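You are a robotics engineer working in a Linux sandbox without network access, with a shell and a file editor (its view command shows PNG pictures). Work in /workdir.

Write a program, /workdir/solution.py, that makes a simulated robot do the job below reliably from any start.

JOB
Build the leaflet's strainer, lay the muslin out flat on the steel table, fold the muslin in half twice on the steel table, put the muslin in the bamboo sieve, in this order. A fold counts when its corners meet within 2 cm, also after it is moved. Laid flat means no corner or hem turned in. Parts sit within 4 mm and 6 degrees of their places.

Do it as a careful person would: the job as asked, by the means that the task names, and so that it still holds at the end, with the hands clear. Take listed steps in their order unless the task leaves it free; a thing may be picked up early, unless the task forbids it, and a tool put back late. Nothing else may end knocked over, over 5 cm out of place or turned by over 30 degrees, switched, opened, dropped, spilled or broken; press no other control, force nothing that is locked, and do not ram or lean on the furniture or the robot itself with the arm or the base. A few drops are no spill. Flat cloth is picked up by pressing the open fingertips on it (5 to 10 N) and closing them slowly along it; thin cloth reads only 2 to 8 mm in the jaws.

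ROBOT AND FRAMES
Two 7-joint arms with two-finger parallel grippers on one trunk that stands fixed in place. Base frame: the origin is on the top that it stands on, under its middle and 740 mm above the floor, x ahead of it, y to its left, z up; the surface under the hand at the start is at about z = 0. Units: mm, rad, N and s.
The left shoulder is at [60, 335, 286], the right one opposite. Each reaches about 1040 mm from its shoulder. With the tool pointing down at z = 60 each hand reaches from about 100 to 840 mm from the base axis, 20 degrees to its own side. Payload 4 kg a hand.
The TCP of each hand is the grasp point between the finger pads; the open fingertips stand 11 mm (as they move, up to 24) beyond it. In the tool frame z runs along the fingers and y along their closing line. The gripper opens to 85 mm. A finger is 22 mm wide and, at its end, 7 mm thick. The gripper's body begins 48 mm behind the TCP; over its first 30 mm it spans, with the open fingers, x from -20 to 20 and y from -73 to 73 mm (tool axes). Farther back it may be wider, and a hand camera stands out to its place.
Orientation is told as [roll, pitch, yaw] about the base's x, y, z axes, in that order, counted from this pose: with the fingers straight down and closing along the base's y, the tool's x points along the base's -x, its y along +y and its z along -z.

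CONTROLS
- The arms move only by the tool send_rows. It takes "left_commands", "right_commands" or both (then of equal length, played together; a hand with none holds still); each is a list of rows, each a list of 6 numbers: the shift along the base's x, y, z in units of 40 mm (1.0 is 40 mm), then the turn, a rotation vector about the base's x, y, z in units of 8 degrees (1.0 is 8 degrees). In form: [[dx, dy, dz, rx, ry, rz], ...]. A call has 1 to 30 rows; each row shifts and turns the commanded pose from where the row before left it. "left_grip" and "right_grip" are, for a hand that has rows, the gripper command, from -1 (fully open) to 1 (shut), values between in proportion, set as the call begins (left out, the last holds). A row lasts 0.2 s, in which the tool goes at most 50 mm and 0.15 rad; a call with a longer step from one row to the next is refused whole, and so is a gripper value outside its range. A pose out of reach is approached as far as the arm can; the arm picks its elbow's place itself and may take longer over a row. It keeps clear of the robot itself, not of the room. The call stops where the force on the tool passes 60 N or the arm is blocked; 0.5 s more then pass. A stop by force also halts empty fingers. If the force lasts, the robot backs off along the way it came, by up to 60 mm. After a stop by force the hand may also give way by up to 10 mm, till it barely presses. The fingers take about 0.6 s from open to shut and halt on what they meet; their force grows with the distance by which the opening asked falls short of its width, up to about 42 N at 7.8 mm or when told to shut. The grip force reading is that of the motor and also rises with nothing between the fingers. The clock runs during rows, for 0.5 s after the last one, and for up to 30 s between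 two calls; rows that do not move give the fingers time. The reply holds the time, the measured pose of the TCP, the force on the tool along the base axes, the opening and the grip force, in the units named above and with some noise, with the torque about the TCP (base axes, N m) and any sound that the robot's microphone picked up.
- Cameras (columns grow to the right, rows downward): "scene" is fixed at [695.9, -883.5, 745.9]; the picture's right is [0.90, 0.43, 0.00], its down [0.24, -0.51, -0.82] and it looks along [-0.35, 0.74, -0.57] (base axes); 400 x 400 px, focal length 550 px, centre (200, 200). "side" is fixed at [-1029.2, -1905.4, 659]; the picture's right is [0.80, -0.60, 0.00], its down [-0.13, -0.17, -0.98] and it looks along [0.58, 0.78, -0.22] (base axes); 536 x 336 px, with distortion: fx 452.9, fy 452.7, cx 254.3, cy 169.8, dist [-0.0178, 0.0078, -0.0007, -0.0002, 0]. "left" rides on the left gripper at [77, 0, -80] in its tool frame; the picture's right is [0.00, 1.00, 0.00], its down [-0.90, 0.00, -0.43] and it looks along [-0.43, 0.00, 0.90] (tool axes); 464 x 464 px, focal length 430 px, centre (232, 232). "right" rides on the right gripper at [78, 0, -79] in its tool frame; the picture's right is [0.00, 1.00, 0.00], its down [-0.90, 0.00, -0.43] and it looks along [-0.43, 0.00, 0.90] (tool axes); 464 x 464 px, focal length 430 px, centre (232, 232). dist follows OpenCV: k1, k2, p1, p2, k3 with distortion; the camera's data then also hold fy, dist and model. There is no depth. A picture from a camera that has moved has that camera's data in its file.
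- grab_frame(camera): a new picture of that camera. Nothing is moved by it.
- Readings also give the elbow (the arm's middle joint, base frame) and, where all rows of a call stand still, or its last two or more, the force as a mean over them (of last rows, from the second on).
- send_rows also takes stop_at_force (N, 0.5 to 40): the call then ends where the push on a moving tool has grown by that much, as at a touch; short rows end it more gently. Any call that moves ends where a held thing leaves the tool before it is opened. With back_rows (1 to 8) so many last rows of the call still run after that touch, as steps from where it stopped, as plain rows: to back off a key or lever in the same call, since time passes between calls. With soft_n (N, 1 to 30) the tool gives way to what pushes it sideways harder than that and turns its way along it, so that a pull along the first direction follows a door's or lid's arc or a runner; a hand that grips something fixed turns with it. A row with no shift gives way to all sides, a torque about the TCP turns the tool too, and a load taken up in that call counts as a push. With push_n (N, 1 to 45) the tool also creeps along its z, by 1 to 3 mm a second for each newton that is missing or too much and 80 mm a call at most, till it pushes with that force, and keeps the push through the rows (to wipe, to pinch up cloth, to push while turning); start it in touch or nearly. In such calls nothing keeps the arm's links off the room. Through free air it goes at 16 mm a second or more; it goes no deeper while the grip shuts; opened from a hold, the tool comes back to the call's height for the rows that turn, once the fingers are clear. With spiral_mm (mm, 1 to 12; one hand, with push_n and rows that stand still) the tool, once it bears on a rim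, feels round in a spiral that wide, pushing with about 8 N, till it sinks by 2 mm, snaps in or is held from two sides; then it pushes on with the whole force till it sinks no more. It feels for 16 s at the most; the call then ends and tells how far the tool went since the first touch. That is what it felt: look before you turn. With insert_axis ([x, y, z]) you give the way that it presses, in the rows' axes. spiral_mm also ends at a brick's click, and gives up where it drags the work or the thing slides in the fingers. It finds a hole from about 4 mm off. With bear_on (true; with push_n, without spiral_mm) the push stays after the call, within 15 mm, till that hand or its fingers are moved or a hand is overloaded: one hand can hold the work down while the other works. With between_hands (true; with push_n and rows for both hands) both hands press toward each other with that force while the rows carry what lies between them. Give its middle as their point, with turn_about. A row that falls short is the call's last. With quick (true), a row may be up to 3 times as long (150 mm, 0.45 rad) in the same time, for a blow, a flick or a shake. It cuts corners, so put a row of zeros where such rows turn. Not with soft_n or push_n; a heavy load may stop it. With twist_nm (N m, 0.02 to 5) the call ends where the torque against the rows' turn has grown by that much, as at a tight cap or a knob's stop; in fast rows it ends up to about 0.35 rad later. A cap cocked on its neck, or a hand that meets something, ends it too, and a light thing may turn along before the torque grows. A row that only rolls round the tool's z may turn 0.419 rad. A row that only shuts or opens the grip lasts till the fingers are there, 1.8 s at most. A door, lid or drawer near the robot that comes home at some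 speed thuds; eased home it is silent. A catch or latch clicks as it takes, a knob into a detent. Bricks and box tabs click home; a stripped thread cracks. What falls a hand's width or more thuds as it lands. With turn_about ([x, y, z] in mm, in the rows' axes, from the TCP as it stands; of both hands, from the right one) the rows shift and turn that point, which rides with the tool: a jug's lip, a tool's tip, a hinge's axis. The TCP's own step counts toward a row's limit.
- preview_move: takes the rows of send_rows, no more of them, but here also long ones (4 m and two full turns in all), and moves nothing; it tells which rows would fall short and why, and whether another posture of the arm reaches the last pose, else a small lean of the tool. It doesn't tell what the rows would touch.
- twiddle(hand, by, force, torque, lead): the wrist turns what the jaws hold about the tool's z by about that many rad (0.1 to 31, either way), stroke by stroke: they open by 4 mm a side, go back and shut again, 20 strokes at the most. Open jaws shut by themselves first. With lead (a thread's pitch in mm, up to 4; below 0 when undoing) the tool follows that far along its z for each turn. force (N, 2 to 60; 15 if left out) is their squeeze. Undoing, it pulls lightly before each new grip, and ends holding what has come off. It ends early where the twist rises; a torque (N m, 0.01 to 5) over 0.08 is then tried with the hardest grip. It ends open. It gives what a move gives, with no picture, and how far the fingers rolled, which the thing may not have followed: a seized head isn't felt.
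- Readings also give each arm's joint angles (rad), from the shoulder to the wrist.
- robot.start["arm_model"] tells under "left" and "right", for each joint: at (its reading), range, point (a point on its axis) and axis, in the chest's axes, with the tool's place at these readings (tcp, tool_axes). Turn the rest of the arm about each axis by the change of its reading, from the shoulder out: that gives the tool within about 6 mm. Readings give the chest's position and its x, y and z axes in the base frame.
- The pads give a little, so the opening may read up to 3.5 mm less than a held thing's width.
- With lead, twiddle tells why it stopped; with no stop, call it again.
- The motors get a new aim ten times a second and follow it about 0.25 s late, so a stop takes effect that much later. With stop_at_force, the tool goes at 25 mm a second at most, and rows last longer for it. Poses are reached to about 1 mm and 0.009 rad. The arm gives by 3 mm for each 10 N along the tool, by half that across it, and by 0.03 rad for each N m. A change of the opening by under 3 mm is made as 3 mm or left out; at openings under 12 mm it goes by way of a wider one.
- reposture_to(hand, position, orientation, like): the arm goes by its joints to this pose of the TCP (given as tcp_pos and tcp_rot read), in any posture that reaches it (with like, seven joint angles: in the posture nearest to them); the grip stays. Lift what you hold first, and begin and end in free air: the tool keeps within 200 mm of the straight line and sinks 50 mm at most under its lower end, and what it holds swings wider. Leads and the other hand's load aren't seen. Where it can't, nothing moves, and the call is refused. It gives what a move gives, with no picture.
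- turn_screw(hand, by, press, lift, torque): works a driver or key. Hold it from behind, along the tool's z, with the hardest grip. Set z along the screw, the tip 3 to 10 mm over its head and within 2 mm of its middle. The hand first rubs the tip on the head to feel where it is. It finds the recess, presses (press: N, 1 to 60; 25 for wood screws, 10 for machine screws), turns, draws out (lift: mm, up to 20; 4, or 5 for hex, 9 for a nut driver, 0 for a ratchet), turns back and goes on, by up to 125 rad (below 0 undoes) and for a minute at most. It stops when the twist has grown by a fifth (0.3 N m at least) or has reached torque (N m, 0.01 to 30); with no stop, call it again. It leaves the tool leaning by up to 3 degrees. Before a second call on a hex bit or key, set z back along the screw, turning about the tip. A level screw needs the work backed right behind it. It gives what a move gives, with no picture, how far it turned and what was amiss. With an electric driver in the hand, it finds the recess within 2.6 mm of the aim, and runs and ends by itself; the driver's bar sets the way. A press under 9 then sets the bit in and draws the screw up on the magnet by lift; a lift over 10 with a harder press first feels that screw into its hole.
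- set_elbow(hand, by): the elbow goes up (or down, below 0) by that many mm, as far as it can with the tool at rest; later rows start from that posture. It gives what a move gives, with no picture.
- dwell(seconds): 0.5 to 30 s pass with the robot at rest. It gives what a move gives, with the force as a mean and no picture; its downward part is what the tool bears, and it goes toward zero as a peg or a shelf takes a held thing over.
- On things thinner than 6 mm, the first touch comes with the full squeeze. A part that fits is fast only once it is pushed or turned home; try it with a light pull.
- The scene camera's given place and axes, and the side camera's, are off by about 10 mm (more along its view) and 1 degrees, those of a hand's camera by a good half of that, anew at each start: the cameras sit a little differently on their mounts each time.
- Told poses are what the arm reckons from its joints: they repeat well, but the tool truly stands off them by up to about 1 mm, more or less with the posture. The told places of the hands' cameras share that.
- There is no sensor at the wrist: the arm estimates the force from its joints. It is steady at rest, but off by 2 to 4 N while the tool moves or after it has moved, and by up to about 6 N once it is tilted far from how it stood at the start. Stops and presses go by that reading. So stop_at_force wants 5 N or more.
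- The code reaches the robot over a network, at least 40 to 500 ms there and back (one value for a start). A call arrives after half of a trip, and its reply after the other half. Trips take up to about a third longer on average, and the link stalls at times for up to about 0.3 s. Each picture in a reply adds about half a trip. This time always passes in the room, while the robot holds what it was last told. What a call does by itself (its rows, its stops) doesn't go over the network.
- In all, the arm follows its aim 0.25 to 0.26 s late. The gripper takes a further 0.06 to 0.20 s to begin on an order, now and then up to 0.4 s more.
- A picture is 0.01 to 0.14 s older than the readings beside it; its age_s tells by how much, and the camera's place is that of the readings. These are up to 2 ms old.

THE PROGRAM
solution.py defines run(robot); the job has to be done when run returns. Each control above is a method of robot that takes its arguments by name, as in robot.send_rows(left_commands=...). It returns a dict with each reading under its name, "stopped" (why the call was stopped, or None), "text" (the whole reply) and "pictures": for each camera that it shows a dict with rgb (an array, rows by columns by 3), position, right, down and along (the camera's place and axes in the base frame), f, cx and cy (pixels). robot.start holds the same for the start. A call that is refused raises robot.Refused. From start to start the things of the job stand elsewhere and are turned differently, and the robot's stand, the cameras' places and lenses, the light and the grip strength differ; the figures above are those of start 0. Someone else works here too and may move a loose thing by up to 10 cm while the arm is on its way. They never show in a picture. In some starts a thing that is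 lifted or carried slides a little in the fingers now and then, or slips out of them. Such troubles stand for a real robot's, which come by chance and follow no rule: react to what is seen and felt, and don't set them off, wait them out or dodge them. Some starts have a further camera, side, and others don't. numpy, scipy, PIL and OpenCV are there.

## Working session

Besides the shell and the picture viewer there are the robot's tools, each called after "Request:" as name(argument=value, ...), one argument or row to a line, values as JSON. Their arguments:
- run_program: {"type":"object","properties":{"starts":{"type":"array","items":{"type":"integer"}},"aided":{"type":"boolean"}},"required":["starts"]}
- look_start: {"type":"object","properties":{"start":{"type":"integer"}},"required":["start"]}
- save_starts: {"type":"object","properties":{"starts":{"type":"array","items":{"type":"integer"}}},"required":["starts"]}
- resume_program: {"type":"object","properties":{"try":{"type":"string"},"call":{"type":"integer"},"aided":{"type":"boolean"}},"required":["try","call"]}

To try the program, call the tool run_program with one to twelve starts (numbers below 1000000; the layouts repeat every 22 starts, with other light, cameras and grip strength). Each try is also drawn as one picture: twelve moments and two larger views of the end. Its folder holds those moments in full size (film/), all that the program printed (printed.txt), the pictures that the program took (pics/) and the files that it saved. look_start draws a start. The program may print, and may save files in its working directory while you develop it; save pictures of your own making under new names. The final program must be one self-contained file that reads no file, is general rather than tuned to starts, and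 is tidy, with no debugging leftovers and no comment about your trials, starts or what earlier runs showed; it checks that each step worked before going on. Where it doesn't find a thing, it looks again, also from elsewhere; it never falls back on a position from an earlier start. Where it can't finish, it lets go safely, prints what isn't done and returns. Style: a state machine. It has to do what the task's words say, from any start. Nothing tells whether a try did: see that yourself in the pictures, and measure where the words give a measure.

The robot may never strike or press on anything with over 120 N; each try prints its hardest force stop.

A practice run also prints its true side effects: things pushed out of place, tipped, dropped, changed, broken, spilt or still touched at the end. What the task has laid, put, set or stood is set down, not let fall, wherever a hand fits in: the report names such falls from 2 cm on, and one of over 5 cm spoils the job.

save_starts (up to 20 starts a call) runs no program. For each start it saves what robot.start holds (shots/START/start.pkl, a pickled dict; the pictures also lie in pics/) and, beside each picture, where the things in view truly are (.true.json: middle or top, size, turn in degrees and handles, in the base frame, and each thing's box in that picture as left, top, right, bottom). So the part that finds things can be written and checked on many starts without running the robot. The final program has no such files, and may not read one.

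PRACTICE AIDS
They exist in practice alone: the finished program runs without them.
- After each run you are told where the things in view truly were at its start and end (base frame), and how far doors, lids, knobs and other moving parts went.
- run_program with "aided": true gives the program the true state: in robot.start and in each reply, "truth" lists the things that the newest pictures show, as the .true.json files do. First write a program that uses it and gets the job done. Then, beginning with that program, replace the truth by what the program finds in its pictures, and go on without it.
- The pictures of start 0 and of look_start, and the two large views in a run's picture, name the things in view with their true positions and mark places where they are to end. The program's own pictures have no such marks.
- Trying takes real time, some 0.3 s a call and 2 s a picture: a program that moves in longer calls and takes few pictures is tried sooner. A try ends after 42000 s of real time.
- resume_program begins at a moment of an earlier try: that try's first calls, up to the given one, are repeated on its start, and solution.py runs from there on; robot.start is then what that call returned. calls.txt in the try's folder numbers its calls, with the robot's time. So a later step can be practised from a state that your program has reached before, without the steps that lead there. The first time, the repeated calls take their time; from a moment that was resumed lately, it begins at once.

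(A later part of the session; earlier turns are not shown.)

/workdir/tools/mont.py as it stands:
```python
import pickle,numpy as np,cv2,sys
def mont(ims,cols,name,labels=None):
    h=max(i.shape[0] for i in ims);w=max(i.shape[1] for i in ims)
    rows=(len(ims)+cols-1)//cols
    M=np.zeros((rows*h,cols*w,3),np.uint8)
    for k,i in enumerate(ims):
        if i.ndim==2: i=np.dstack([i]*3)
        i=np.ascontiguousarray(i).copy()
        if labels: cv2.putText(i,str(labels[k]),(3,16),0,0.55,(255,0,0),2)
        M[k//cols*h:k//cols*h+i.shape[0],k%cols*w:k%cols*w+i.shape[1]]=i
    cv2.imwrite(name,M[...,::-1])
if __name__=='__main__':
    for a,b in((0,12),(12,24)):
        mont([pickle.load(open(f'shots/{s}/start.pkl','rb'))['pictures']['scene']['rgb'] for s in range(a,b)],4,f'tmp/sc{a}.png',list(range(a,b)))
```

Request:
run_program(
  starts=[213,214,215,216,217,219,220,221,222,223,224,225],
  aided=true,
)

```text
start 213: the program ran to its end; ended at 1738 s after 631 calls; force stops 0; side effects: none; picture: runs/097_start213/film.png
truly, at the start (base frame, mm): sieve batten middle [442.0, 260.0, 13.0], turned -86.0 degrees; sieve batten middle [590.0, 158.0, 13.0], turned -50.0 degrees; bamboo sieve middle [269.0, 189.0, 21.0], turned 75.0 degrees; muslin middle [382.0, -80.0, 14.0], its own corners [[494.0, -103.0, 1.0], [461.0, -7.0, 1.0], [313.0, -92.0, 1.0], [300.0, -174.0, 1.0]], 26% lying open; steel table top [320.0, -54.0, 0.0], turned 90.0 degrees; bamboo sieve top [269.0, 189.0, 4.0], turned -105.0 degrees; strainer leaflet middle [610.0, -188.0, 133.0], turned -90.0 degrees; blue syrup pan middle [340.0, -370.0, 38.0], turned 0.0 degrees; light switch rocker middle [734.0, 150.0, 453.0], turned to 7.0 degrees (shut -7.0, open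 7.0)
truly, at the end (base frame, mm): sieve batten middle [340.0, -425.0, 79.0], turned 0.0 degrees; sieve batten middle [340.0, -315.0, 79.0], turned 0.0 degrees; bamboo sieve middle [341.0, -369.0, 104.0], turned 90.0 degrees; muslin middle [324.0, 142.0, 8.0], its own corners [[253.0, 171.0, 1.0], [271.0, -23.0, 11.0], [352.0, 73.0, 10.0], [334.0, 327.0, 11.0]], 55% lying open; steel table top [320.0, -54.0, 0.0], turned 90.0 degrees; bamboo sieve top [341.0, -369.0, 87.0], turned -180.0 degrees; blue syrup pan middle [340.0, -370.0, 38.0], turned 0.0 degrees; strainer leaflet middle [610.0, -188.0, 133.0], turned -90.0 degrees; light switch rocker middle [734.0, 150.0, 453.0], turned to 7.0 degrees (shut -7.0, open 7.0)
truly, parts that move: light switch rocker turns from -7 (shut) to 7 (open) degrees: 7 at the start, 7 to 7 on the way, 7 at the end
TIME LIMIT
Done.

start 214: the program ran to its end; ended at 1420 s after 573 calls; force stops 0; side effects: none; picture: runs/097_start214/film.png
truly, at the start (base frame, mm): sieve batten middle [442.0, 219.0, 13.0], turned -84.0 degrees; sieve batten middle [590.0, 238.0, 13.0], turned -44.0 degrees; bamboo sieve middle [245.0, 278.0, 21.0], turned 6.0 degrees; muslin middle [298.0, -41.0, 14.0], its own corners [[413.0, -60.0, 3.0], [362.0, 12.0, 2.0], [226.0, -43.0, 1.0], [212.0, -123.0, 1.0]], 23% lying open; steel table top [320.0, -4.0, 0.0], turned 90.0 degrees; bamboo sieve top [245.0, 278.0, 4.0], turned -174.0 degrees; strainer leaflet middle [613.0, -194.0, 133.0], turned -93.0 degrees; light switch rocker middle [735.0, 200.0, 453.0], turned to 7.0 degrees (shut -7.0, open 7.0); blue syrup pan middle [340.0, -320.0, 38.0], turned 0.0 degrees
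truly, at the end (base frame, mm): sieve batten middle [340.0, -375.0, 79.0], turned 0.0 degrees; sieve batten middle [340.0, -266.0, 79.0], turned 0.0 degrees; bamboo sieve middle [340.0, -320.0, 104.0], turned 0.0 degrees; muslin middle [341.0, -320.0, 91.0], its own corners [[268.0, -240.0, 89.0], [278.0, -246.0, 100.0], [269.0, -244.0, 99.0], [265.0, -244.0, 95.0]], 25% lying open; steel table top [320.0, -4.0, 0.0], turned 90.0 degrees; bamboo sieve top [340.0, -320.0, 87.0], turned 180.0 degrees; blue syrup pan middle [340.0, -320.0, 38.0], turned 0.0 degrees; strainer leaflet middle [613.0, -194.0, 133.0], turned -93.0 degrees; light switch rocker middle [735.0, 200.0, 453.0], turned to 7.0 degrees (shut -7.0, open 7.0)
truly, parts that move: light switch rocker turns from -7 (shut) to 7 (open) degrees: 7 at the start, 7 to 7 on the way, 7 at the end
LAY_OUT: the muslin is not between the fingers
Done.

start 215: the program ran to its end; ended at 1230 s after 523 calls; force stops 0; side effects: none; picture: runs/097_start215/film.png
truly, at the start (base frame, mm): sieve batten middle [459.0, 315.0, 13.0], turned -89.0 degrees; sieve batten middle [530.0, 196.0, 13.0], turned 91.0 degrees; bamboo sieve middle [251.0, 209.0, 21.0], turned -94.0 degrees; muslin middle [312.0, -73.0, 16.0], its own corners [[433.0, -80.0, 6.0], [370.0, -15.0, 1.0], [218.0, -80.0, 1.0], [323.0, -198.0, 1.0]], 25% lying open; bamboo sieve top [251.0, 209.0, 4.0], turned 86.0 degrees; strainer leaflet middle [594.0, -169.0, 133.0], turned -86.0 degrees; blue syrup pan middle [340.0, -320.0, 38.0], turned 0.0 degrees; light switch rocker middle [734.0, 200.0, 453.0], turned to 7.0 degrees (shut -7.0, open 7.0)
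truly, at the end (base frame, mm): sieve batten middle [340.0, -265.0, 79.0], turned 0.0 degrees; sieve batten middle [339.0, -375.0, 79.0], turned 180.0 degrees; bamboo sieve middle [339.0, -319.0, 104.0], turned -90.0 degrees; muslin middle [338.0, -323.0, 94.0], its own corners [[286.0, -234.0, 90.0], [273.0, -251.0, 99.0], [268.0, -246.0, 91.0], [277.0, -241.0, 88.0]], 24% lying open; steel table top [320.0, -4.0, 0.0], turned 90.0 degrees; bamboo sieve top [339.0, -319.0, 87.0], turned 180.0 degrees; blue syrup pan middle [340.0, -320.0, 38.0], turned 0.0 degrees; strainer leaflet middle [594.0, -169.0, 133.0], turned -86.0 degrees; light switch rocker middle [734.0, 200.0, 453.0], turned to 7.0 degrees (shut -7.0, open 7.0)
truly, parts that move: light switch rocker turns from -7 (shut) to 7 (open) degrees: 7 at the start, 7 to 7 on the way, 7 at the end
Done.

start 216: the program ran to its end; ended at 1696 s after 675 calls; force stops 0; side effects: none; picture: runs/097_start216/film.png
truly, at the start (base frame, mm): sieve batten middle [399.0, 202.0, 13.0], turned -76.0 degrees; sieve batten middle [537.0, 227.0, 13.0], turned -94.0 degrees; bamboo sieve middle [209.0, 152.0, 21.0], turned 5.0 degrees; muslin middle [268.0, -90.0, 17.0], its own corners [[367.0, -131.0, 3.0], [345.0, -59.0, 1.0], [178.0, -75.0, 1.0], [214.0, -183.0, 1.0]], 23% lying open; steel table top [320.0, -54.0, 0.0], turned 90.0 degrees; bamboo sieve top [209.0, 152.0, 4.0], turned -175.0 degrees; strainer leaflet middle [599.0, -168.0, 133.0], turned -94.0 degrees; light switch rocker middle [734.0, 150.0, 453.0], turned to 7.0 degrees (shut -7.0, open 7.0); blue syrup pan middle [340.0, -370.0, 38.0], turned 0.0 degrees
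truly, at the end (base frame, mm): sieve batten middle [340.0, -425.0, 79.0], turned 0.0 degrees; sieve batten middle [341.0, -315.0, 79.0], turned 0.0 degrees; bamboo sieve middle [342.0, -371.0, 104.0], turned 0.0 degrees; muslin middle [330.0, 164.0, 5.0], its own corners [[403.0, 35.0, 13.0], [168.0, 49.0, 1.0], [203.0, 335.0, 6.0], [446.0, 241.0, 1.0]], 82% lying open; steel table top [320.0, -54.0, 0.0], turned 90.0 degrees; bamboo sieve top [342.0, -371.0, 87.0], turned -180.0 degrees; blue syrup pan middle [340.0, -370.0, 38.0], turned 0.0 degrees; strainer leaflet middle [599.0, -168.0, 133.0], turned -94.0 degrees; light switch rocker middle [734.0, 150.0, 453.0], turned to 7.0 degrees (shut -7.0, open 7.0)
truly, parts that move: light switch rocker turns from -7 (shut) to 7 (open) degrees: 7 at the start, 7 to 7 on the way, 7 at the end
ADD_BATTEN: stopped in row 5 (right hand): the held thing left the tool; the commanded pose is now the measured one
FOLD: stopped in row 4 (right hand): the held thing left the tool; the commanded pose is now the measured one
TIME LIMIT
Done.

start 217: the program ran to its end; ended at 1807 s after 721 calls; force stops 0; side effects: muslin is still touched; picture: runs/097_start217/film.png
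truly, at the start (base frame, mm): sieve batten middle [437.0, 232.0, 13.0], turned -98.0 degrees; sieve batten middle [608.0, 234.0, 13.0], turned -107.0 degrees; bamboo sieve middle [257.0, 243.0, 21.0], turned -105.0 degrees; muslin middle [359.0, 0.0, 13.0], its own corners [[474.0, -48.0, 1.0], [431.0, 48.0, 1.0], [294.0, 5.0, 7.0], [302.0, -107.0, 1.0]], 28% lying open; steel table top [320.0, -4.0, 0.0], turned 90.0 degrees; bamboo sieve top [257.0, 243.0, 4.0], turned 75.0 degrees; strainer leaflet middle [587.0, -141.0, 133.0], turned -87.0 degrees; blue syrup pan middle [340.0, -320.0, 38.0], turned 0.0 degrees
truly, at the end (base frame, mm): sieve batten middle [341.0, -375.0, 79.0], turned 180.0 degrees; sieve batten middle [340.0, -265.0, 79.0], turned -180.0 degrees; bamboo sieve middle [341.0, -320.0, 104.0], turned -90.0 degrees; muslin middle [263.0, 216.0, 3.0], its own corners [[410.0, 72.0, 15.0], [126.0, 103.0, 4.0], [108.0, 340.0, 20.0], [399.0, 379.0, 1.0]], 84% lying open; steel table top [320.0, -4.0, 0.0], turned 90.0 degrees; bamboo sieve top [341.0, -320.0, 87.0], turned -180.0 degrees; blue syrup pan middle [340.0, -320.0, 38.0], turned 0.0 degrees; strainer leaflet middle [587.0, -141.0, 133.0], turned -87.0 degrees
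ADD_BATTEN: stopped in row 5 (right hand): the held thing left the tool; the commanded pose is now the measured one
TIME LIMIT
Done.

start 219: the program ran to its end; ended at 1698 s after 682 calls; force stops 0; side effects: none; picture: runs/097_start219/film.png
truly, at the start (base frame, mm): sieve batten middle [616.0, 275.0, 13.0], turned -107.0 degrees; sieve batten middle [465.0, 233.0, 13.0], turned -97.0 degrees; bamboo sieve middle [262.0, 221.0, 21.0], turned 10.0 degrees; muslin middle [279.0, -47.0, 15.0], its own corners [[398.0, -53.0, 1.0], [326.0, 3.0, 2.0], [189.0, -74.0, 1.0], [226.0, -156.0, 1.0]], 25% lying open; steel table top [320.0, -4.0, 0.0], turned 90.0 degrees; bamboo sieve top [262.0, 221.0, 4.0], turned -170.0 degrees; strainer leaflet middle [619.0, -98.0, 133.0], turned -88.0 degrees; light switch rocker middle [734.0, 200.0, 453.0], turned to 7.0 degrees (shut -7.0, open 7.0); blue syrup pan middle [340.0, -320.0, 38.0], turned 0.0 degrees
truly, at the end (base frame, mm): sieve batten middle [341.0, -264.0, 79.0], turned -180.0 degrees; sieve batten middle [341.0, -374.0, 79.0], turned 0.0 degrees; bamboo sieve middle [340.0, -321.0, 104.0], turned 0.0 degrees; muslin middle [344.0, -323.0, 90.0], its own corners [[271.0, -248.0, 90.0], [272.0, -255.0, 104.0], [268.0, -246.0, 96.0], [273.0, -253.0, 90.0]], 26% lying open; steel table top [320.0, -4.0, 0.0], turned 90.0 degrees; bamboo sieve top [340.0, -321.0, 87.0], turned 180.0 degrees; blue syrup pan middle [340.0, -320.0, 38.0], turned 0.0 degrees; light switch rocker middle [734.0, 200.0, 453.0], turned to 7.0 degrees (shut -7.0, open 7.0)
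truly, parts that move: light switch rocker turns from -7 (shut) to 7 (open) degrees: 7 at the start, 7 to 7 on the way, 7 at the end
ADD_BATTEN: stopped in row 4 (right hand): the held thing left the tool; the commanded pose is now the measured one
ADD_SIEVE: the sieve is not where it was
Done.

start 220: the program ran to its end; ended at 1816 s after 696 calls; force stops 0; side effects: none; picture: runs/097_start220/film.png
truly, at the start (base frame, mm): sieve batten middle [520.0, 203.0, 13.0], turned -94.0 degrees; sieve batten middle [342.0, 234.0, 13.0], turned -103.0 degrees; bamboo sieve middle [162.0, 147.0, 21.0], turned 3.0 degrees; muslin middle [270.0, -79.0, 14.0], its own corners [[385.0, -82.0, 1.0], [323.0, -18.0, 2.0], [193.0, -106.0, 1.0], [182.0, -171.0, 1.0]], 24% lying open; steel table top [320.0, -54.0, 0.0], turned 90.0 degrees; bamboo sieve top [162.0, 147.0, 4.0], turned -177.0 degrees; strainer leaflet middle [612.0, -175.0, 133.0], turned -95.0 degrees; light switch rocker middle [734.0, 150.0, 453.0], turned to 7.0 degrees (shut -7.0, open 7.0); blue syrup pan middle [340.0, -370.0, 38.0], turned 0.0 degrees
truly, at the end (base frame, mm): sieve batten middle [341.0, -314.0, 79.0], turned 0.0 degrees; sieve batten middle [340.0, -425.0, 79.0], turned -180.0 degrees; bamboo sieve middle [340.0, -370.0, 104.0], turned 0.0 degrees; muslin middle [340.0, -378.0, 93.0], its own corners [[265.0, -304.0, 94.0], [269.0, -306.0, 97.0], [270.0, -296.0, 96.0], [266.0, -302.0, 94.0]], 25% lying open; steel table top [320.0, -54.0, 0.0], turned 90.0 degrees; bamboo sieve top [340.0, -370.0, 87.0], turned 180.0 degrees; blue syrup pan middle [340.0, -370.0, 38.0], turned 0.0 degrees; strainer leaflet middle [612.0, -175.0, 133.0], turned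 -95.0 degrees; light switch rocker middle [734.0, 150.0, 453.0], turned to 7.0 degrees (shut -7.0, open 7.0)
truly, parts that move: light switch rocker turns from -7 (shut) to 7 (open) degrees: 7 at the start, 7 to 7 on the way, 7 at the end
Done.

start 221: the program ran to its end; ended at 1061 s after 378 calls; force stops 0; side effects: none; picture: runs/097_start221/film.png
truly, at the start (base frame, mm): sieve batten middle [402.0, 360.0, 13.0], turned -88.0 degrees; sieve batten middle [502.0, 361.0, 13.0], turned -74.0 degrees; bamboo sieve middle [261.0, 332.0, 21.0], turned 0.0 degrees; muslin middle [304.0, 47.0, 17.0], its own corners [[406.0, 7.0, 1.0], [360.0, 85.0, 2.0], [201.0, 85.0, 1.0], [269.0, -52.0, 1.0]], 20% lying open; steel table top [270.0, 45.0, 0.0], turned 90.0 degrees; bamboo sieve top [261.0, 332.0, 4.0], turned -180.0 degrees; strainer leaflet middle [545.0, -37.0, 133.0], turned -93.0 degrees; light switch rocker middle [685.0, 250.0, 453.0], turned to 7.0 degrees (shut -7.0, open 7.0); blue syrup pan middle [290.0, -270.0, 38.0], turned 0.0 degrees
truly, at the end (base frame, mm): sieve batten middle [291.0, -215.0, 79.0], turned 0.0 degrees; sieve batten middle [290.0, -325.0, 79.0], turned 0.0 degrees; bamboo sieve middle [290.0, -269.0, 104.0], turned 0.0 degrees; muslin middle [286.0, -280.0, 94.0], its own corners [[236.0, -187.0, 88.0], [240.0, -195.0, 103.0], [234.0, -188.0, 92.0], [236.0, -189.0, 89.0]], 23% lying open; steel table top [270.0, 45.0, 0.0], turned 90.0 degrees; bamboo sieve top [290.0, -269.0, 87.0], turned -180.0 degrees; light switch rocker middle [685.0, 250.0, 453.0], turned to 7.0 degrees (shut -7.0, open 7.0); blue syrup pan middle [290.0, -270.0, 38.0], turned 0.0 degrees
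truly, parts that move: light switch rocker turns from -7 (shut) to 7 (open) degrees: 7 at the start, 7 to 7 on the way, 7 at the end
ADD_BATTEN: stopped in row 4 (left hand): the held thing left the tool; the commanded pose is now the measured one
SMOOTH: the right hand fell short of its place
SMOOTH: the right hand fell short of its place
Done.

start 222: the program ran to its end; ended at 1218 s after 488 calls; force stops 0; side effects: none; picture: runs/097_start222/film.png
truly, at the start (base frame, mm): sieve batten middle [411.0, 173.0, 13.0], turned -99.0 degrees; sieve batten middle [571.0, 226.0, 13.0], turned -63.0 degrees; bamboo sieve middle [206.0, 151.0, 21.0], turned -90.0 degrees; muslin middle [327.0, -89.0, 14.0], its own corners [[438.0, -74.0, 1.0], [353.0, -16.0, 1.0], [257.0, -122.0, 2.0], [345.0, -202.0, 2.0]], 23% lying open; bamboo sieve top [206.0, 151.0, 4.0], turned 90.0 degrees; strainer leaflet middle [595.0, -178.0, 133.0], turned -95.0 degrees; blue syrup pan middle [340.0, -370.0, 38.0], turned 0.0 degrees
truly, at the end (base frame, mm): sieve batten middle [340.0, -426.0, 79.0], turned 180.0 degrees; sieve batten middle [340.0, -316.0, 79.0], turned 0.0 degrees; bamboo sieve middle [340.0, -370.0, 104.0], turned -90.0 degrees; muslin middle [339.0, -372.0, 90.0], its own corners [[269.0, -291.0, 90.0], [274.0, -294.0, 95.0], [271.0, -294.0, 88.0], [262.0, -296.0, 88.0]], 26% lying open; steel table top [320.0, -55.0, 0.0], turned 90.0 degrees; bamboo sieve top [340.0, -370.0, 87.0], turned -180.0 degrees; blue syrup pan middle [340.0, -370.0, 38.0], turned 0.0 degrees; strainer leaflet middle [595.0, -178.0, 133.0], turned -95.0 degrees
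ADD_BATTEN: the batten is not between the fingers
Done.

start 223: the program ran to its end; ended at 854 s after 356 calls; force stops 0; side effects: none; picture: runs/097_start223/film.png
truly, at the start (base frame, mm): sieve batten middle [441.0, 201.0, 13.0], turned -97.0 degrees; sieve batten middle [594.0, 263.0, 13.0], turned -97.0 degrees; bamboo sieve middle [253.0, 229.0, 21.0], turned 81.0 degrees; muslin middle [241.0, -55.0, 17.0], its own corners [[346.0, -100.0, 1.0], [317.0, -2.0, 1.0], [139.0, -34.0, 1.0], [206.0, -158.0, 1.0]], 23% lying open; steel table top [320.0, -55.0, 0.0], turned 90.0 degrees; bamboo sieve top [253.0, 229.0, 4.0], turned -99.0 degrees; strainer leaflet middle [590.0, -122.0, 133.0], turned -89.0 degrees; light switch rocker middle [735.0, 150.0, 453.0], turned to 7.0 degrees (shut -7.0, open 7.0); blue syrup pan middle [340.0, -370.0, 38.0], turned 0.0 degrees
truly, at the end (base frame, mm): sieve batten middle [341.0, -425.0, 79.0], turned 180.0 degrees; sieve batten middle [340.0, -314.0, 79.0], turned -180.0 degrees; bamboo sieve middle [340.0, -369.0, 104.0], turned 90.0 degrees; muslin middle [342.0, -375.0, 90.0], its own corners [[259.0, -305.0, 94.0], [266.0, -307.0, 95.0], [268.0, -298.0, 93.0], [268.0, -297.0, 94.0]], 27% lying open; steel table top [320.0, -55.0, 0.0], turned 90.0 degrees; bamboo sieve top [340.0, -369.0, 87.0], turned 180.0 degrees; blue syrup pan middle [340.0, -370.0, 38.0], turned 0.0 degrees; strainer leaflet middle [590.0, -122.0, 133.0], turned -89.0 degrees; light switch rocker middle [735.0, 150.0, 453.0], turned to 7.0 degrees (shut -7.0, open 7.0)
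truly, parts that move: light switch rocker turns from -7 (shut) to 7 (open) degrees: 7 at the start, 7 to 7 on the way, 7 at the end
STOW: the muslin has not come to the table's edge
STOW: the muslin has not come to the table's edge
Done.

start 224: the program ran to its end; ended at 575 s after 239 calls; force stops 0; side effects: none; picture: runs/097_start224/film.png
truly, at the start (base frame, mm): sieve batten middle [461.0, 293.0, 13.0], turned -87.0 degrees; sieve batten middle [596.0, 263.0, 13.0], turned -66.0 degrees; bamboo sieve middle [284.0, 243.0, 21.0], turned 165.0 degrees; muslin middle [324.0, -47.0, 14.0], its own corners [[443.0, -46.0, 1.0], [369.0, 4.0, 1.0], [231.0, -73.0, 1.0], [270.0, -164.0, 1.0]], 26% lying open; steel table top [320.0, -4.0, 0.0], turned 90.0 degrees; bamboo sieve top [284.0, 243.0, 4.0], turned -15.0 degrees; strainer leaflet middle [591.0, -132.0, 133.0], turned -88.0 degrees; light switch rocker middle [735.0, 200.0, 453.0], turned to 7.0 degrees (shut -7.0, open 7.0); blue syrup pan middle [340.0, -320.0, 38.0], turned 0.0 degrees
truly, at the end (base frame, mm): sieve batten middle [339.0, -374.0, 79.0], turned 0.0 degrees; sieve batten middle [340.0, -264.0, 79.0], turned 0.0 degrees; bamboo sieve middle [341.0, -319.0, 104.0], turned 180.0 degrees; muslin middle [337.0, -319.0, 90.0], its own corners [[249.0, -266.0, 88.0], [246.0, -269.0, 100.0], [252.0, -266.0, 101.0], [254.0, -253.0, 88.0]], 26% lying open; steel table top [320.0, -4.0, 0.0], turned 90.0 degrees; bamboo sieve top [341.0, -319.0, 87.0], turned 180.0 degrees; blue syrup pan middle [340.0, -320.0, 38.0], turned 0.0 degrees; light switch rocker middle [735.0, 200.0, 453.0], turned to 7.0 degrees (shut -7.0, open 7.0); strainer leaflet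 middle [591.0, -132.0, 133.0], turned -88.0 degrees
truly, parts that move: light switch rocker turns from -7 (shut) to 7 (open) degrees: 7 at the start, 7 to 7 on the way, 7 at the end
Done.

start 225: the program ran to its end; ended at 1617 s after 690 calls; force stops 0; side effects: none; picture: runs/097_start225/film.png
truly, at the start (base frame, mm): sieve batten middle [433.0, 271.0, 13.0], turned -93.0 degrees; sieve batten middle [573.0, 263.0, 13.0], turned -107.0 degrees; bamboo sieve middle [277.0, 225.0, 21.0], turned 8.0 degrees; muslin middle [345.0, -60.0, 15.0], its own corners [[461.0, -95.0, 3.0], [402.0, -29.0, 1.0], [254.0, -65.0, 1.0], [276.0, -157.0, 1.0]], 25% lying open; steel table top [320.0, -4.0, 0.0], turned 90.0 degrees; bamboo sieve top [277.0, 225.0, 4.0], turned -172.0 degrees; strainer leaflet middle [576.0, -129.0, 133.0], turned -91.0 degrees; blue syrup pan middle [340.0, -320.0, 38.0], turned 0.0 degrees
truly, at the end (base frame, mm): sieve batten middle [339.0, -375.0, 79.0], turned 0.0 degrees; sieve batten middle [341.0, -266.0, 79.0], turned 180.0 degrees; bamboo sieve middle [338.0, -319.0, 104.0], turned 0.0 degrees; muslin middle [334.0, -326.0, 97.0], its own corners [[277.0, -239.0, 88.0], [295.0, -239.0, 100.0], [281.0, -240.0, 95.0], [290.0, -239.0, 92.0]], 24% lying open; steel table top [320.0, -4.0, 0.0], turned 90.0 degrees; bamboo sieve top [338.0, -319.0, 87.0], turned 180.0 degrees; blue syrup pan middle [340.0, -320.0, 38.0], turned 0.0 degrees; strainer leaflet middle [576.0, -129.0, 133.0], turned -91.0 degrees
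LAY_OUT: the muslin is not between the fingers
LAY_OUT: stopped in row 3 (left hand): the held thing left the tool; the commanded pose is now the measured one
Done.
```

```bash
cd /workdir && python3 tools/fs.py 097
```

```text
== 97_start213  r323 .24 LAY@121T .95
   F@137#1 g2.1,2.1 .49<5/5,27/28> x[0,2,-2,2] tu .49<6/6,28/28>
   F@162#2 g6.7,4.0 P .48<6/6,28/28> x[-9,2,-3,1]
   F@173#2 g3.6,2.7 .25<30/31> x13,19 PRESS@188. .25<33/33> x14,20 PRESS@196. .25<33/33> x14,21 PRESS@204. .25<33/33> x14,21 UN@212 .49 LAY@226T .62 LAY@240H .86 sm..... .96 sm.. .76 LAY@302Hq .95
   F@315#1 g2.1,8.0 P .93<290/290,300/301>
   F@326#1 g2.1,2.1 .49<11/15,10/10> x[-2,-4,5,0] tu .49<10/14,9/9>
   F@352#2 g2.7,2.7 .26<26/27> x13,21 PRESS@367. .26<26/27> x13,24 PRESS@375. .26<27/28> x15,25 PRESS@383. .26<26/27> x14,23 UN@391 .45 LAY@405T .5 LAY@420T .93 sm...... .96 sm. .29 LAY@483T .39 LAY@498T .61 LAY@512H .83 sm....... .95
   F@572#1 g2.1,2.1 .47<8/18,18/18> x[-2,0,0,3] tu .47<9/18,19/19>
   F@597#2 g3.6,2.7 .25<47/47> x15,24 UN@614 .54 r5868
== 97_start214  r282 .22 LAY@116T !ot between the fingers .24 LAY@131T .31 LAY@145T .62 LAY@159H .79 LAY@176H .76 LAY@190Hq .88 sm..... .92 sm.. .88 LAY@251Hf .93 sm..... .94 sm... .94 LAY@318Hf .96 sm.. .94
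   F@347#1 g2.0,1.6 .49<31/32,11/12> x[-4,10,2,-2] UN@365 .41 LAY@380T .88 sm...... .85 sm..... .8 LAY@463H .94
   F@478#1 g2.0,1.6 .47<11/20,2/4> x[-6,2,0,2] tu .47<12/20,2/4>
   F@505#2 g2.9,2.9 .24<8/16> x5,5 PRESS@520. .24<7/13> x5,10 rise11,17 r4178
   ST@536 g2.9 END<13/16> r4515 r4515
== 97_start215  r282 .23 LAY@119T .4 SH@141 .6 SH@154 .62 LAY@164H .96
   F@178#1 g1.6,2.0 .49<4/10,4/7> x[-3,-6,3,2] tu .48<4/8,4/7>
   F@203#2 g4.0,2.8 .24<6/9> x6,8 PRESS@218. .24<5/8> x6,12 rise4,16 r1221
   ST@234 g2.8 END<24/25> RETRIEVE@261 END<166/167> .24 LAY@278T .26 LAY@294T .39 LAY@308T .33 LAY@324T .63 LAY@338H .96 sm.. .94 sm. .91 SH@383 .92 LAY@393Hf .95 sm... .94
   F@430#1 g4.0,1.6 .49<4/10,10/13> x[-4,2,4,1] tu .49<6/12,10/14>
   F@455#2 g2.8,2.4 .24<18/20> x8,12 PRESS@470. .24<19/20> x8,9 rise5,15 r3783
   ST@486 g2.8 END<22/23> r3988 r3988
== 97_start216  !s now the measured one r366 .2 LAY@144Tq .51 LAY@160T .54 LAY@174H .92 sm... .9 sm... .92
   F@227#1 g2.0,2.0 .47<9/11,14/14> x[-4,-1,1,2] tu .47<8/11,15/15>
   F@252#2 g8.5,4.0 P .46<8/11,15/15> x[-4,2,-15,-2]
   F@265#2 g6.4,8.5 P .46<5/9,16/16> x[-9,1,-18,0]
   F@276#2 g3.2,6.0 P .46<5/9,17/17> x[-9,2,-19,-1]
   F@289#2 g3.6,2.9 .24<21/24> x10,12 PRESS@304. .24<22/24> x8,13 PRESS@312. .24<23/26> x8,14 PRESS@320. .24<22/25> x9,14 UN@328 .39 LAY@344T .6 LAY@358Hq .9 sm...... .91
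   F@407#1 g4.4,2.0 .47<17/18,4/13> x[-6,-3,7,2] tu .47<16/17,3/13>
   F@432#2 g3.6,3.6 .25<32/35> x8,16 PRESS@447. .25<32/33> x12,21 PRESS@455. .25<32/33> x11,20 PRESS@463. .25<33/33> x12,20 UN@471 .4 LAY@485T .8 sm...... .92
   F@536#1 g2.0,5.6 !s now the measured one .85<264/264,289/289> sm...... .93<303/303,303/303>
   F@587#1 g2.0,2.0 .49<19/21,28/29> x[1,2,7,4] tu .49<20/21,29/29>
   F@612#2 g6.4,6.0 P .48<19/21,30/31> x[3,6,-8,1]
   F@623#2 g6.0,2.3 P .48<19/21,32/32> x[3,7,-10,1]
   F@634#2 g4.0,8.8 P .47<19/21,35/35> x[-1,9,-11,1] UN@645 .58 LAY@659H .81 r5585
== 97_start217  !s now the measured one r337 .26 LAY@139Tq .62 LAY@153H .76 LAY@170H .76 LAY@184H .84 sm..X.. .85 sm..... .92 sm... .94 sm. .89 SH@289 .93 LAY@299Hfq .91 sm..... .94 sm... .94
   F@364#1 g2.1,2.1 .48<21/24,3/8> x[-6,-5,6,2] tu .49<21/24,2/7>
   F@389#2 g4.4,2.5 .26<31/33> x13,24 PRESS@406. .26<29/31> x15,28 PRESS@414. .26<30/31> x15,28 PRESS@422. .26<29/30> x14,27 UN@430 .38 LAY@445T .82 sm.... .82 sm.... .95 sm.... .95 LAY@547Hf .97
   F@564#1 g2.1,2.1 .49<4/4,10/15> x[1,0,2,2] tu .49<3/3,8/12>
   F@592#2 g5.1,5.1 .27<20/22> x20,34 PRESS@607. .27<22/23> x22,39 PRESS@615. .27<22/23> x22,39 PRESS@623. .27<22/23> x21,37 UN@631 .37 LAY@646T .39 LAY@662T .8 sm...... .83 r5733
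== 97_start219  !s now the measured one !ve is not where it was r403 .23 LAY@160T .82 LAY@176H .81 LAY@193H .92 sm... .94
   F@228#1 g1.9,7.2 P .93<305/305,297/297> sm.. .94<306/306,297/297>
   F@254#1 g1.9,7.6 P .93<304/304,299/299>
   F@265#1 g2.4,2.4 .49<1/2,5/6> x[-3,1,0,2] tu .48<1/2,6/6>
   F@292#2 g2.9,3.1 .26<22/22> x14,25 PRESS@309. .26<26/26> x14,26 PRESS@317. .26<26/26> x14,27 PRESS@325. .26<26/26> x16,29 UN@333 .4 LAY@348T .62 LAY@362H .96 sm.... .93
   F@402#1 g3.6,4.3 .48<25/26,18/19> x[3,-7,1,11] UN@417 .53 LAY@431T .42 SH@449 .61 SH@462 .61 LAY@472H .88 sm...... .93 sm. .94 LAY@529Hf .95 sm.. .97 sm. .97 LAY@569Hf .96
   F@585#1 g1.9,3.1 .49<11/12,12/13> x[0,-2,1,1] tu .48<12/12,12/13>
   F@611#2 g3.1,3.6 .25<16/18> x8,14 PRESS@628. .25<15/15> x11,14 rise5,16 r5082
   ST@644 g3.1 END<10/16> r5398 r5419
== 97_start220  r296 .22 LAY@119T .86 sm..... .94 sm. .92
   F@175#1 g8.6,2.2 P .93<308/308,298/299>
   F@186#1 g1.4,2.2 .47<16/16,8/8> x[-3,5,0,-4] tu .48<15/15,8/8>
   F@211#2 g3.6,4.0 .26<46/47> x21,32 PRESS@226. .26<44/45> x25,37 UN@234 .28 LAY@248T .47 LAY@263T .45 LAY@281T .77 LAY@296Hq .93 sm...... .95
   F@344#1 g2.2,2.2 .45<3/5,9/10> x[-4,1,-2,-7] tu .46<5/6,10/11>
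   F@369#2 g3.2,4.0 .24<17/18> x6,9 PRESS@386. .24<16/18> x11,12 PRESS@394. .24<16/18> x11,13 PRESS@402. .24<16/17> x11,13 UN@410 .28 LAY@425T .34 LAY@439T .53 LAY@456H .89 sm........ .9 sm.. .9 LAY@534Hf .92
   F@550#1 g6.5,2.5 P .88<273/273,288/288> sm.... .91<298/298,306/306> sm.. .9<297/298,300/300>
   F@603#1 g2.2,2.5 .47<4/5,11/11> x[-10,3,-1,1] tu .48<4/5,9/9>
   F@628#2 g4.3,4.0 .24<9/9> x6,10 PRESS@643. .24<11/11> x6,10 rise7,17 r5844
   ST@659 g2.9 END<10/10> r6095 r6095
== 97_start221  !s now the measured one r390 .2 LAY@143T .74 LAY@159H .86 sm.. !ell short of its place .86 sm.. ! .86 LAY@219Hf .95 sm... .96
   F@263#1 g1.9,4.8 .49<6/6,16/20> x[2,2,6,-4] tu .49<6/6,16/21>
   F@291#2 g6.1,2.9 P .48<4/4,14/20> x[-5,0,-4,0]
   F@307#2 g4.5,4.5 .24<15/24> x3,5 PRESS@324. .24<10/16> x4,8 rise12,16 r2691
   ST@341 g2.9 END<9/17> r2918 r2918
== 97_start222  !ot between the fingers r353 .21 LAY@142T .83 sm...... .83 LAY@193H .87 sm... .95 sm. .95
   F@238#1 g3.1,1.7 .49<11/11,8/8> x[-3,4,4,1] tu .49<11/11,7/7>
   F@263#2 g2.4,2.7 .26<33/33> x14,22 PRESS@280. .26<22/23> x15,24 PRESS@288. .26<20/20> x15,22 PRESS@296. .26<21/21> x15,24 UN@304 .47 LAY@320T .44 LAY@336T .82 sm...... .97
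   F@392#1 g1.7,1.7 .49<3/4,6/6> x[-3,2,-2,2] tu .49<3/4,6/6>
   F@417#2 g3.7,3.7 .25<10/12> x5,10 PRESS@434. .25<11/11> x5,10 rise6,13 r3160
   ST@451 g2.7 END<12/14> r3474 r3474
== 97_start223  r318 .22 LAY@118T .53 LAY@136H .95
   F@155#1 g4.9,2.1 .49<6/6,12/13> x[-1,2,2,0] tu .49<7/7,12/13>
   F@186#2 g6.3,2.8 P .48<7/7,12/13> x[-4,1,-3,0]
   F@199#2 g3.8,5.2 .25<15/17> x8,13 PRESS@219. .25<15/15> x8,13 rise6,14 r1300
   ST@238 !me to the table's edge END<15/16> .24<15/16> SH@261 .25<15/15> x9,14 rise0,13 r1522
   ST@280 ! END<15/15> .23<15/15> SH@300 .25<15/15> x10,14 rise0,13 r1733
   ST@318 g3.1 END<12/12> r2075 r2075
== 97_start224  r303 .24 LAY@116T .69 LAY@131H .96
   F@146#1 g1.9,1.9 .49<6/8,13/16> x[1,-2,4,-2] tu .49<6/7,12/15>
   F@171#2 g2.9,3.1 .25<16/21> x10,15 PRESS@186. .25<16/18> x10,16 rise10,17 r1148
   ST@202 g3.6 END<18/22> r1434 r1434
== 97_start225  r289 .22 LAY@119T .63 LAY@135Hq .93 sm... .93 sm. .92 LAY@185Hf !ot between the fingers .88 sm.... .89 sm.. .89 LAY@249Hf .96
   F@263#1 g1.9,2.6 .5<16/22,26/26> x[1,8,14,2] UN@278 .45 LAY@292T .55 LAY@307Hq .96 sm.... .94
   F@346#1 g1.9,1.9 .48<8/16,7/8> x[-6,0,-3,2] tu .49<8/16,7/8>
   F@372#2 g5.8,6.4 P .48<8/16,9/9> x[-7,2,-5,1]
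   F@385#2 g4.8,6.1 P .48<8/16,10/10> x[-10,2,-6,2]
   F@398#2 g4.5,6.7 P .48<9/17,13/13> x[-6,4,-12,2]
   F@411#2 g5.1,2.9 .23<15/15> x6,2 PRESS@428. .24<12/12> x7,7 PRESS@436. .24<11/11> x8,7 PRESS@444. .24<11/11> x8,6 UN@452 .16 LAY@470T .42 LAY@484T !s now the measured one .45 LAY@499T .5 LAY@513T .36 SH@534 .4 SH@544 .4 LAY@554T .59 LAY@568H .76 LAY@582H .96
   F@596#1 g1.9,3.2 .48<14/14,14/19> x[-1,-1,4,-8] tu .49<12/13,13/19>
   F@622#2 g2.9,3.5 .25<22/27> x5,4 PRESS@637. .25<24/26> x10,14 rise8,18 r5135
   ST@653 g2.9 END<18/22> r5413 r5413
```

```bash
cd /workdir && cat tmp/f2.py; cat tools/pks.py; cat tools/pk.py; ls tmp | head -100; ls runs/097_start225 | tail -30
```

```text
exec(open('/workdir/tools/lib.py').read())
DS=pickle.load(open('/workdir/tmp/ds.pk','rb'))
ims=[];lab=[]
for a in sys.argv[1:]:
    e=[e for k,e in DS.items() if k[0].endswith(a[:3]) and e['k']==1 and (len(a)==3 or k[1]==int(a[4:]))][-1]; room=room_of(e['d'])
    for key,half in (('o0',175),('o1',110)):
        o=Outline(e[key][0],[]); VS=[loadc(x,room) for x in e[key][1]]
        for v in VS[:2]:
            im=ortho([v],o,half=half,cell=half/190); g=im.astype(np.float32); lo,hi=np.percentile(g,(20,99.8)); im=np.clip((g-lo)/(hi-lo)*255,0,255).astype(np.uint8)
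            ims.append(cv2.resize(im,(380,380))); lab.append(a)
mont(ims,4,'/workdir/tmp/v.png',lab)
# dataset of packets: pks.py RUN... -> tmp/pks.pk
exec(open('/workdir/tools/lib.py').read())
import json,os
P=pickle.load(open('/workdir/tmp/pks.pk','rb')) if os.path.exists('/workdir/tmp/pks.pk') else {}
for d in sorted(sum((glob.glob(f'/workdir/runs/{a}*') for a in sys.argv[1:]),[])):
    if not os.path.exists(d+'/state.pk'): continue
    room=room_of(d); fresh=False
    for l in open(d+'/log.txt'):
        b=l.split('] ',1)[-1]; m=re.search(r'\[\[[-\d, \[\]]*?\]\]',b)
        if b.startswith(('STATE FOLD','STATE PRESS')): fresh=True
        if b.startswith('LOOK') and m and fresh:
            fresh=False; C=np.array(json.loads(m[0]),float); n=int(l[1:].split()[0]); key=(d[-12:],n)
            if np.ptp(C,axis=0).max()>90 or key in P: continue
            k=int(b.split()[1]); fs=[x for x in sorted(glob.glob(d+'/p*.pkl'),key=lambda x:int(x.split('/p')[-1][:-4])) if int(x.split('/p')[-1][:-4])<=n][-k:]
            o=find_cloth([loadc(x,room) for x in fs],room); P[key]=dict(points=o.points,C=C,fs=fs,d=d)
pickle.dump(P,open('/workdir/tmp/pks.pk','wb')); print(len(P))
import sys,pickle,cv2,numpy as np,glob,os
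sys.path.insert(0,'tools')
from mont import mont
cols=int(sys.argv[1]); sc=float(sys.argv[2]); names=sys.argv[3:]
ims=[]
for n in names:
    r=pickle.load(open(n,'rb'))
    cam,p=list(r['pictures'].items())[0]
    im=cv2.resize(p['rgb'],None,fx=sc,fy=sc,interpolation=cv2.INTER_CUBIC if sc>1 else cv2.INTER_AREA)
    for t in r.get('truth') or []:
        for i,c in enumerate(t.get('own_corners',[])):
            d=np.array(c)-p['position']; z=d@p['along']
            if z>0: cv2.circle(im,(int(sc*(p['cx']+p['f']*(d@p['right'])/z)),int(sc*(p['cy']+p['f']*(d@p['down'])/z))),4,[(255,0,0),(0,200,0),(0,0,255),(255,0,255)][i],1)
    if cam in('left','right'): im=im[::-1,::-1]
    ims.append(im)
mont(ims,cols,'tmp/v.png',[n.split('/')[-2][-7:]+' '+os.path.basename(n)[:-4] for n in names])
30_old.py
40_old.py
60_old.py
60_old2.py
60_old3.py
60_old4.py
a.txt
an.py
an10.py
an2.py
an3.py
an4.py
an5.py
an6.py
an7.py
an8.py
an9.py
b.txt
c1.txt
c2.py
c3.py
c4.py
chain.py
dents.pk
dry.py
ds.pk
e.py
e1.py
e2.py
e3.py
e4.py
ed.py
f2.py
ins.py
ins2.py
l.txt
lay.py
list
log.txt
mid.py
o0
o1
o1.txt
o2.txt
pks.pk
q.py
r.py
r_b2.py
r_build.py
r_fold.py
r_full.py
r_iron.py
r_repinch.py
r_x.py
rig1.py
rs.py
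rs2.py
s.py
sc0.png
sc12.png
src_038
src_042
src_046
src_047
src_048
src_049
src_051
src_060
src_068
src_072
src_073
src_080
src_088
src_089
src_092
src_096
st.py
t.py
t1.py
t2.py
tables.pk
tent.py
v.png
v1.png
v2.png
wipe.py
x.py
p567.pkl
p568.pkl
p581.pkl
p582.pkl
p595.pkl
p596.pkl
p598.pkl
p599.pkl
p610.pkl
p611.pkl
p621.pkl
p622.pkl
p624.pkl
p625.pkl
p636.pkl
p637.pkl
p644.pkl
p645.pkl
p648.pkl
p651.pkl
p653.pkl
p662.pkl
p663.pkl
p680.pkl
p682.pkl
p684.pkl
pics
printed.txt
solution.py
state.pk
```

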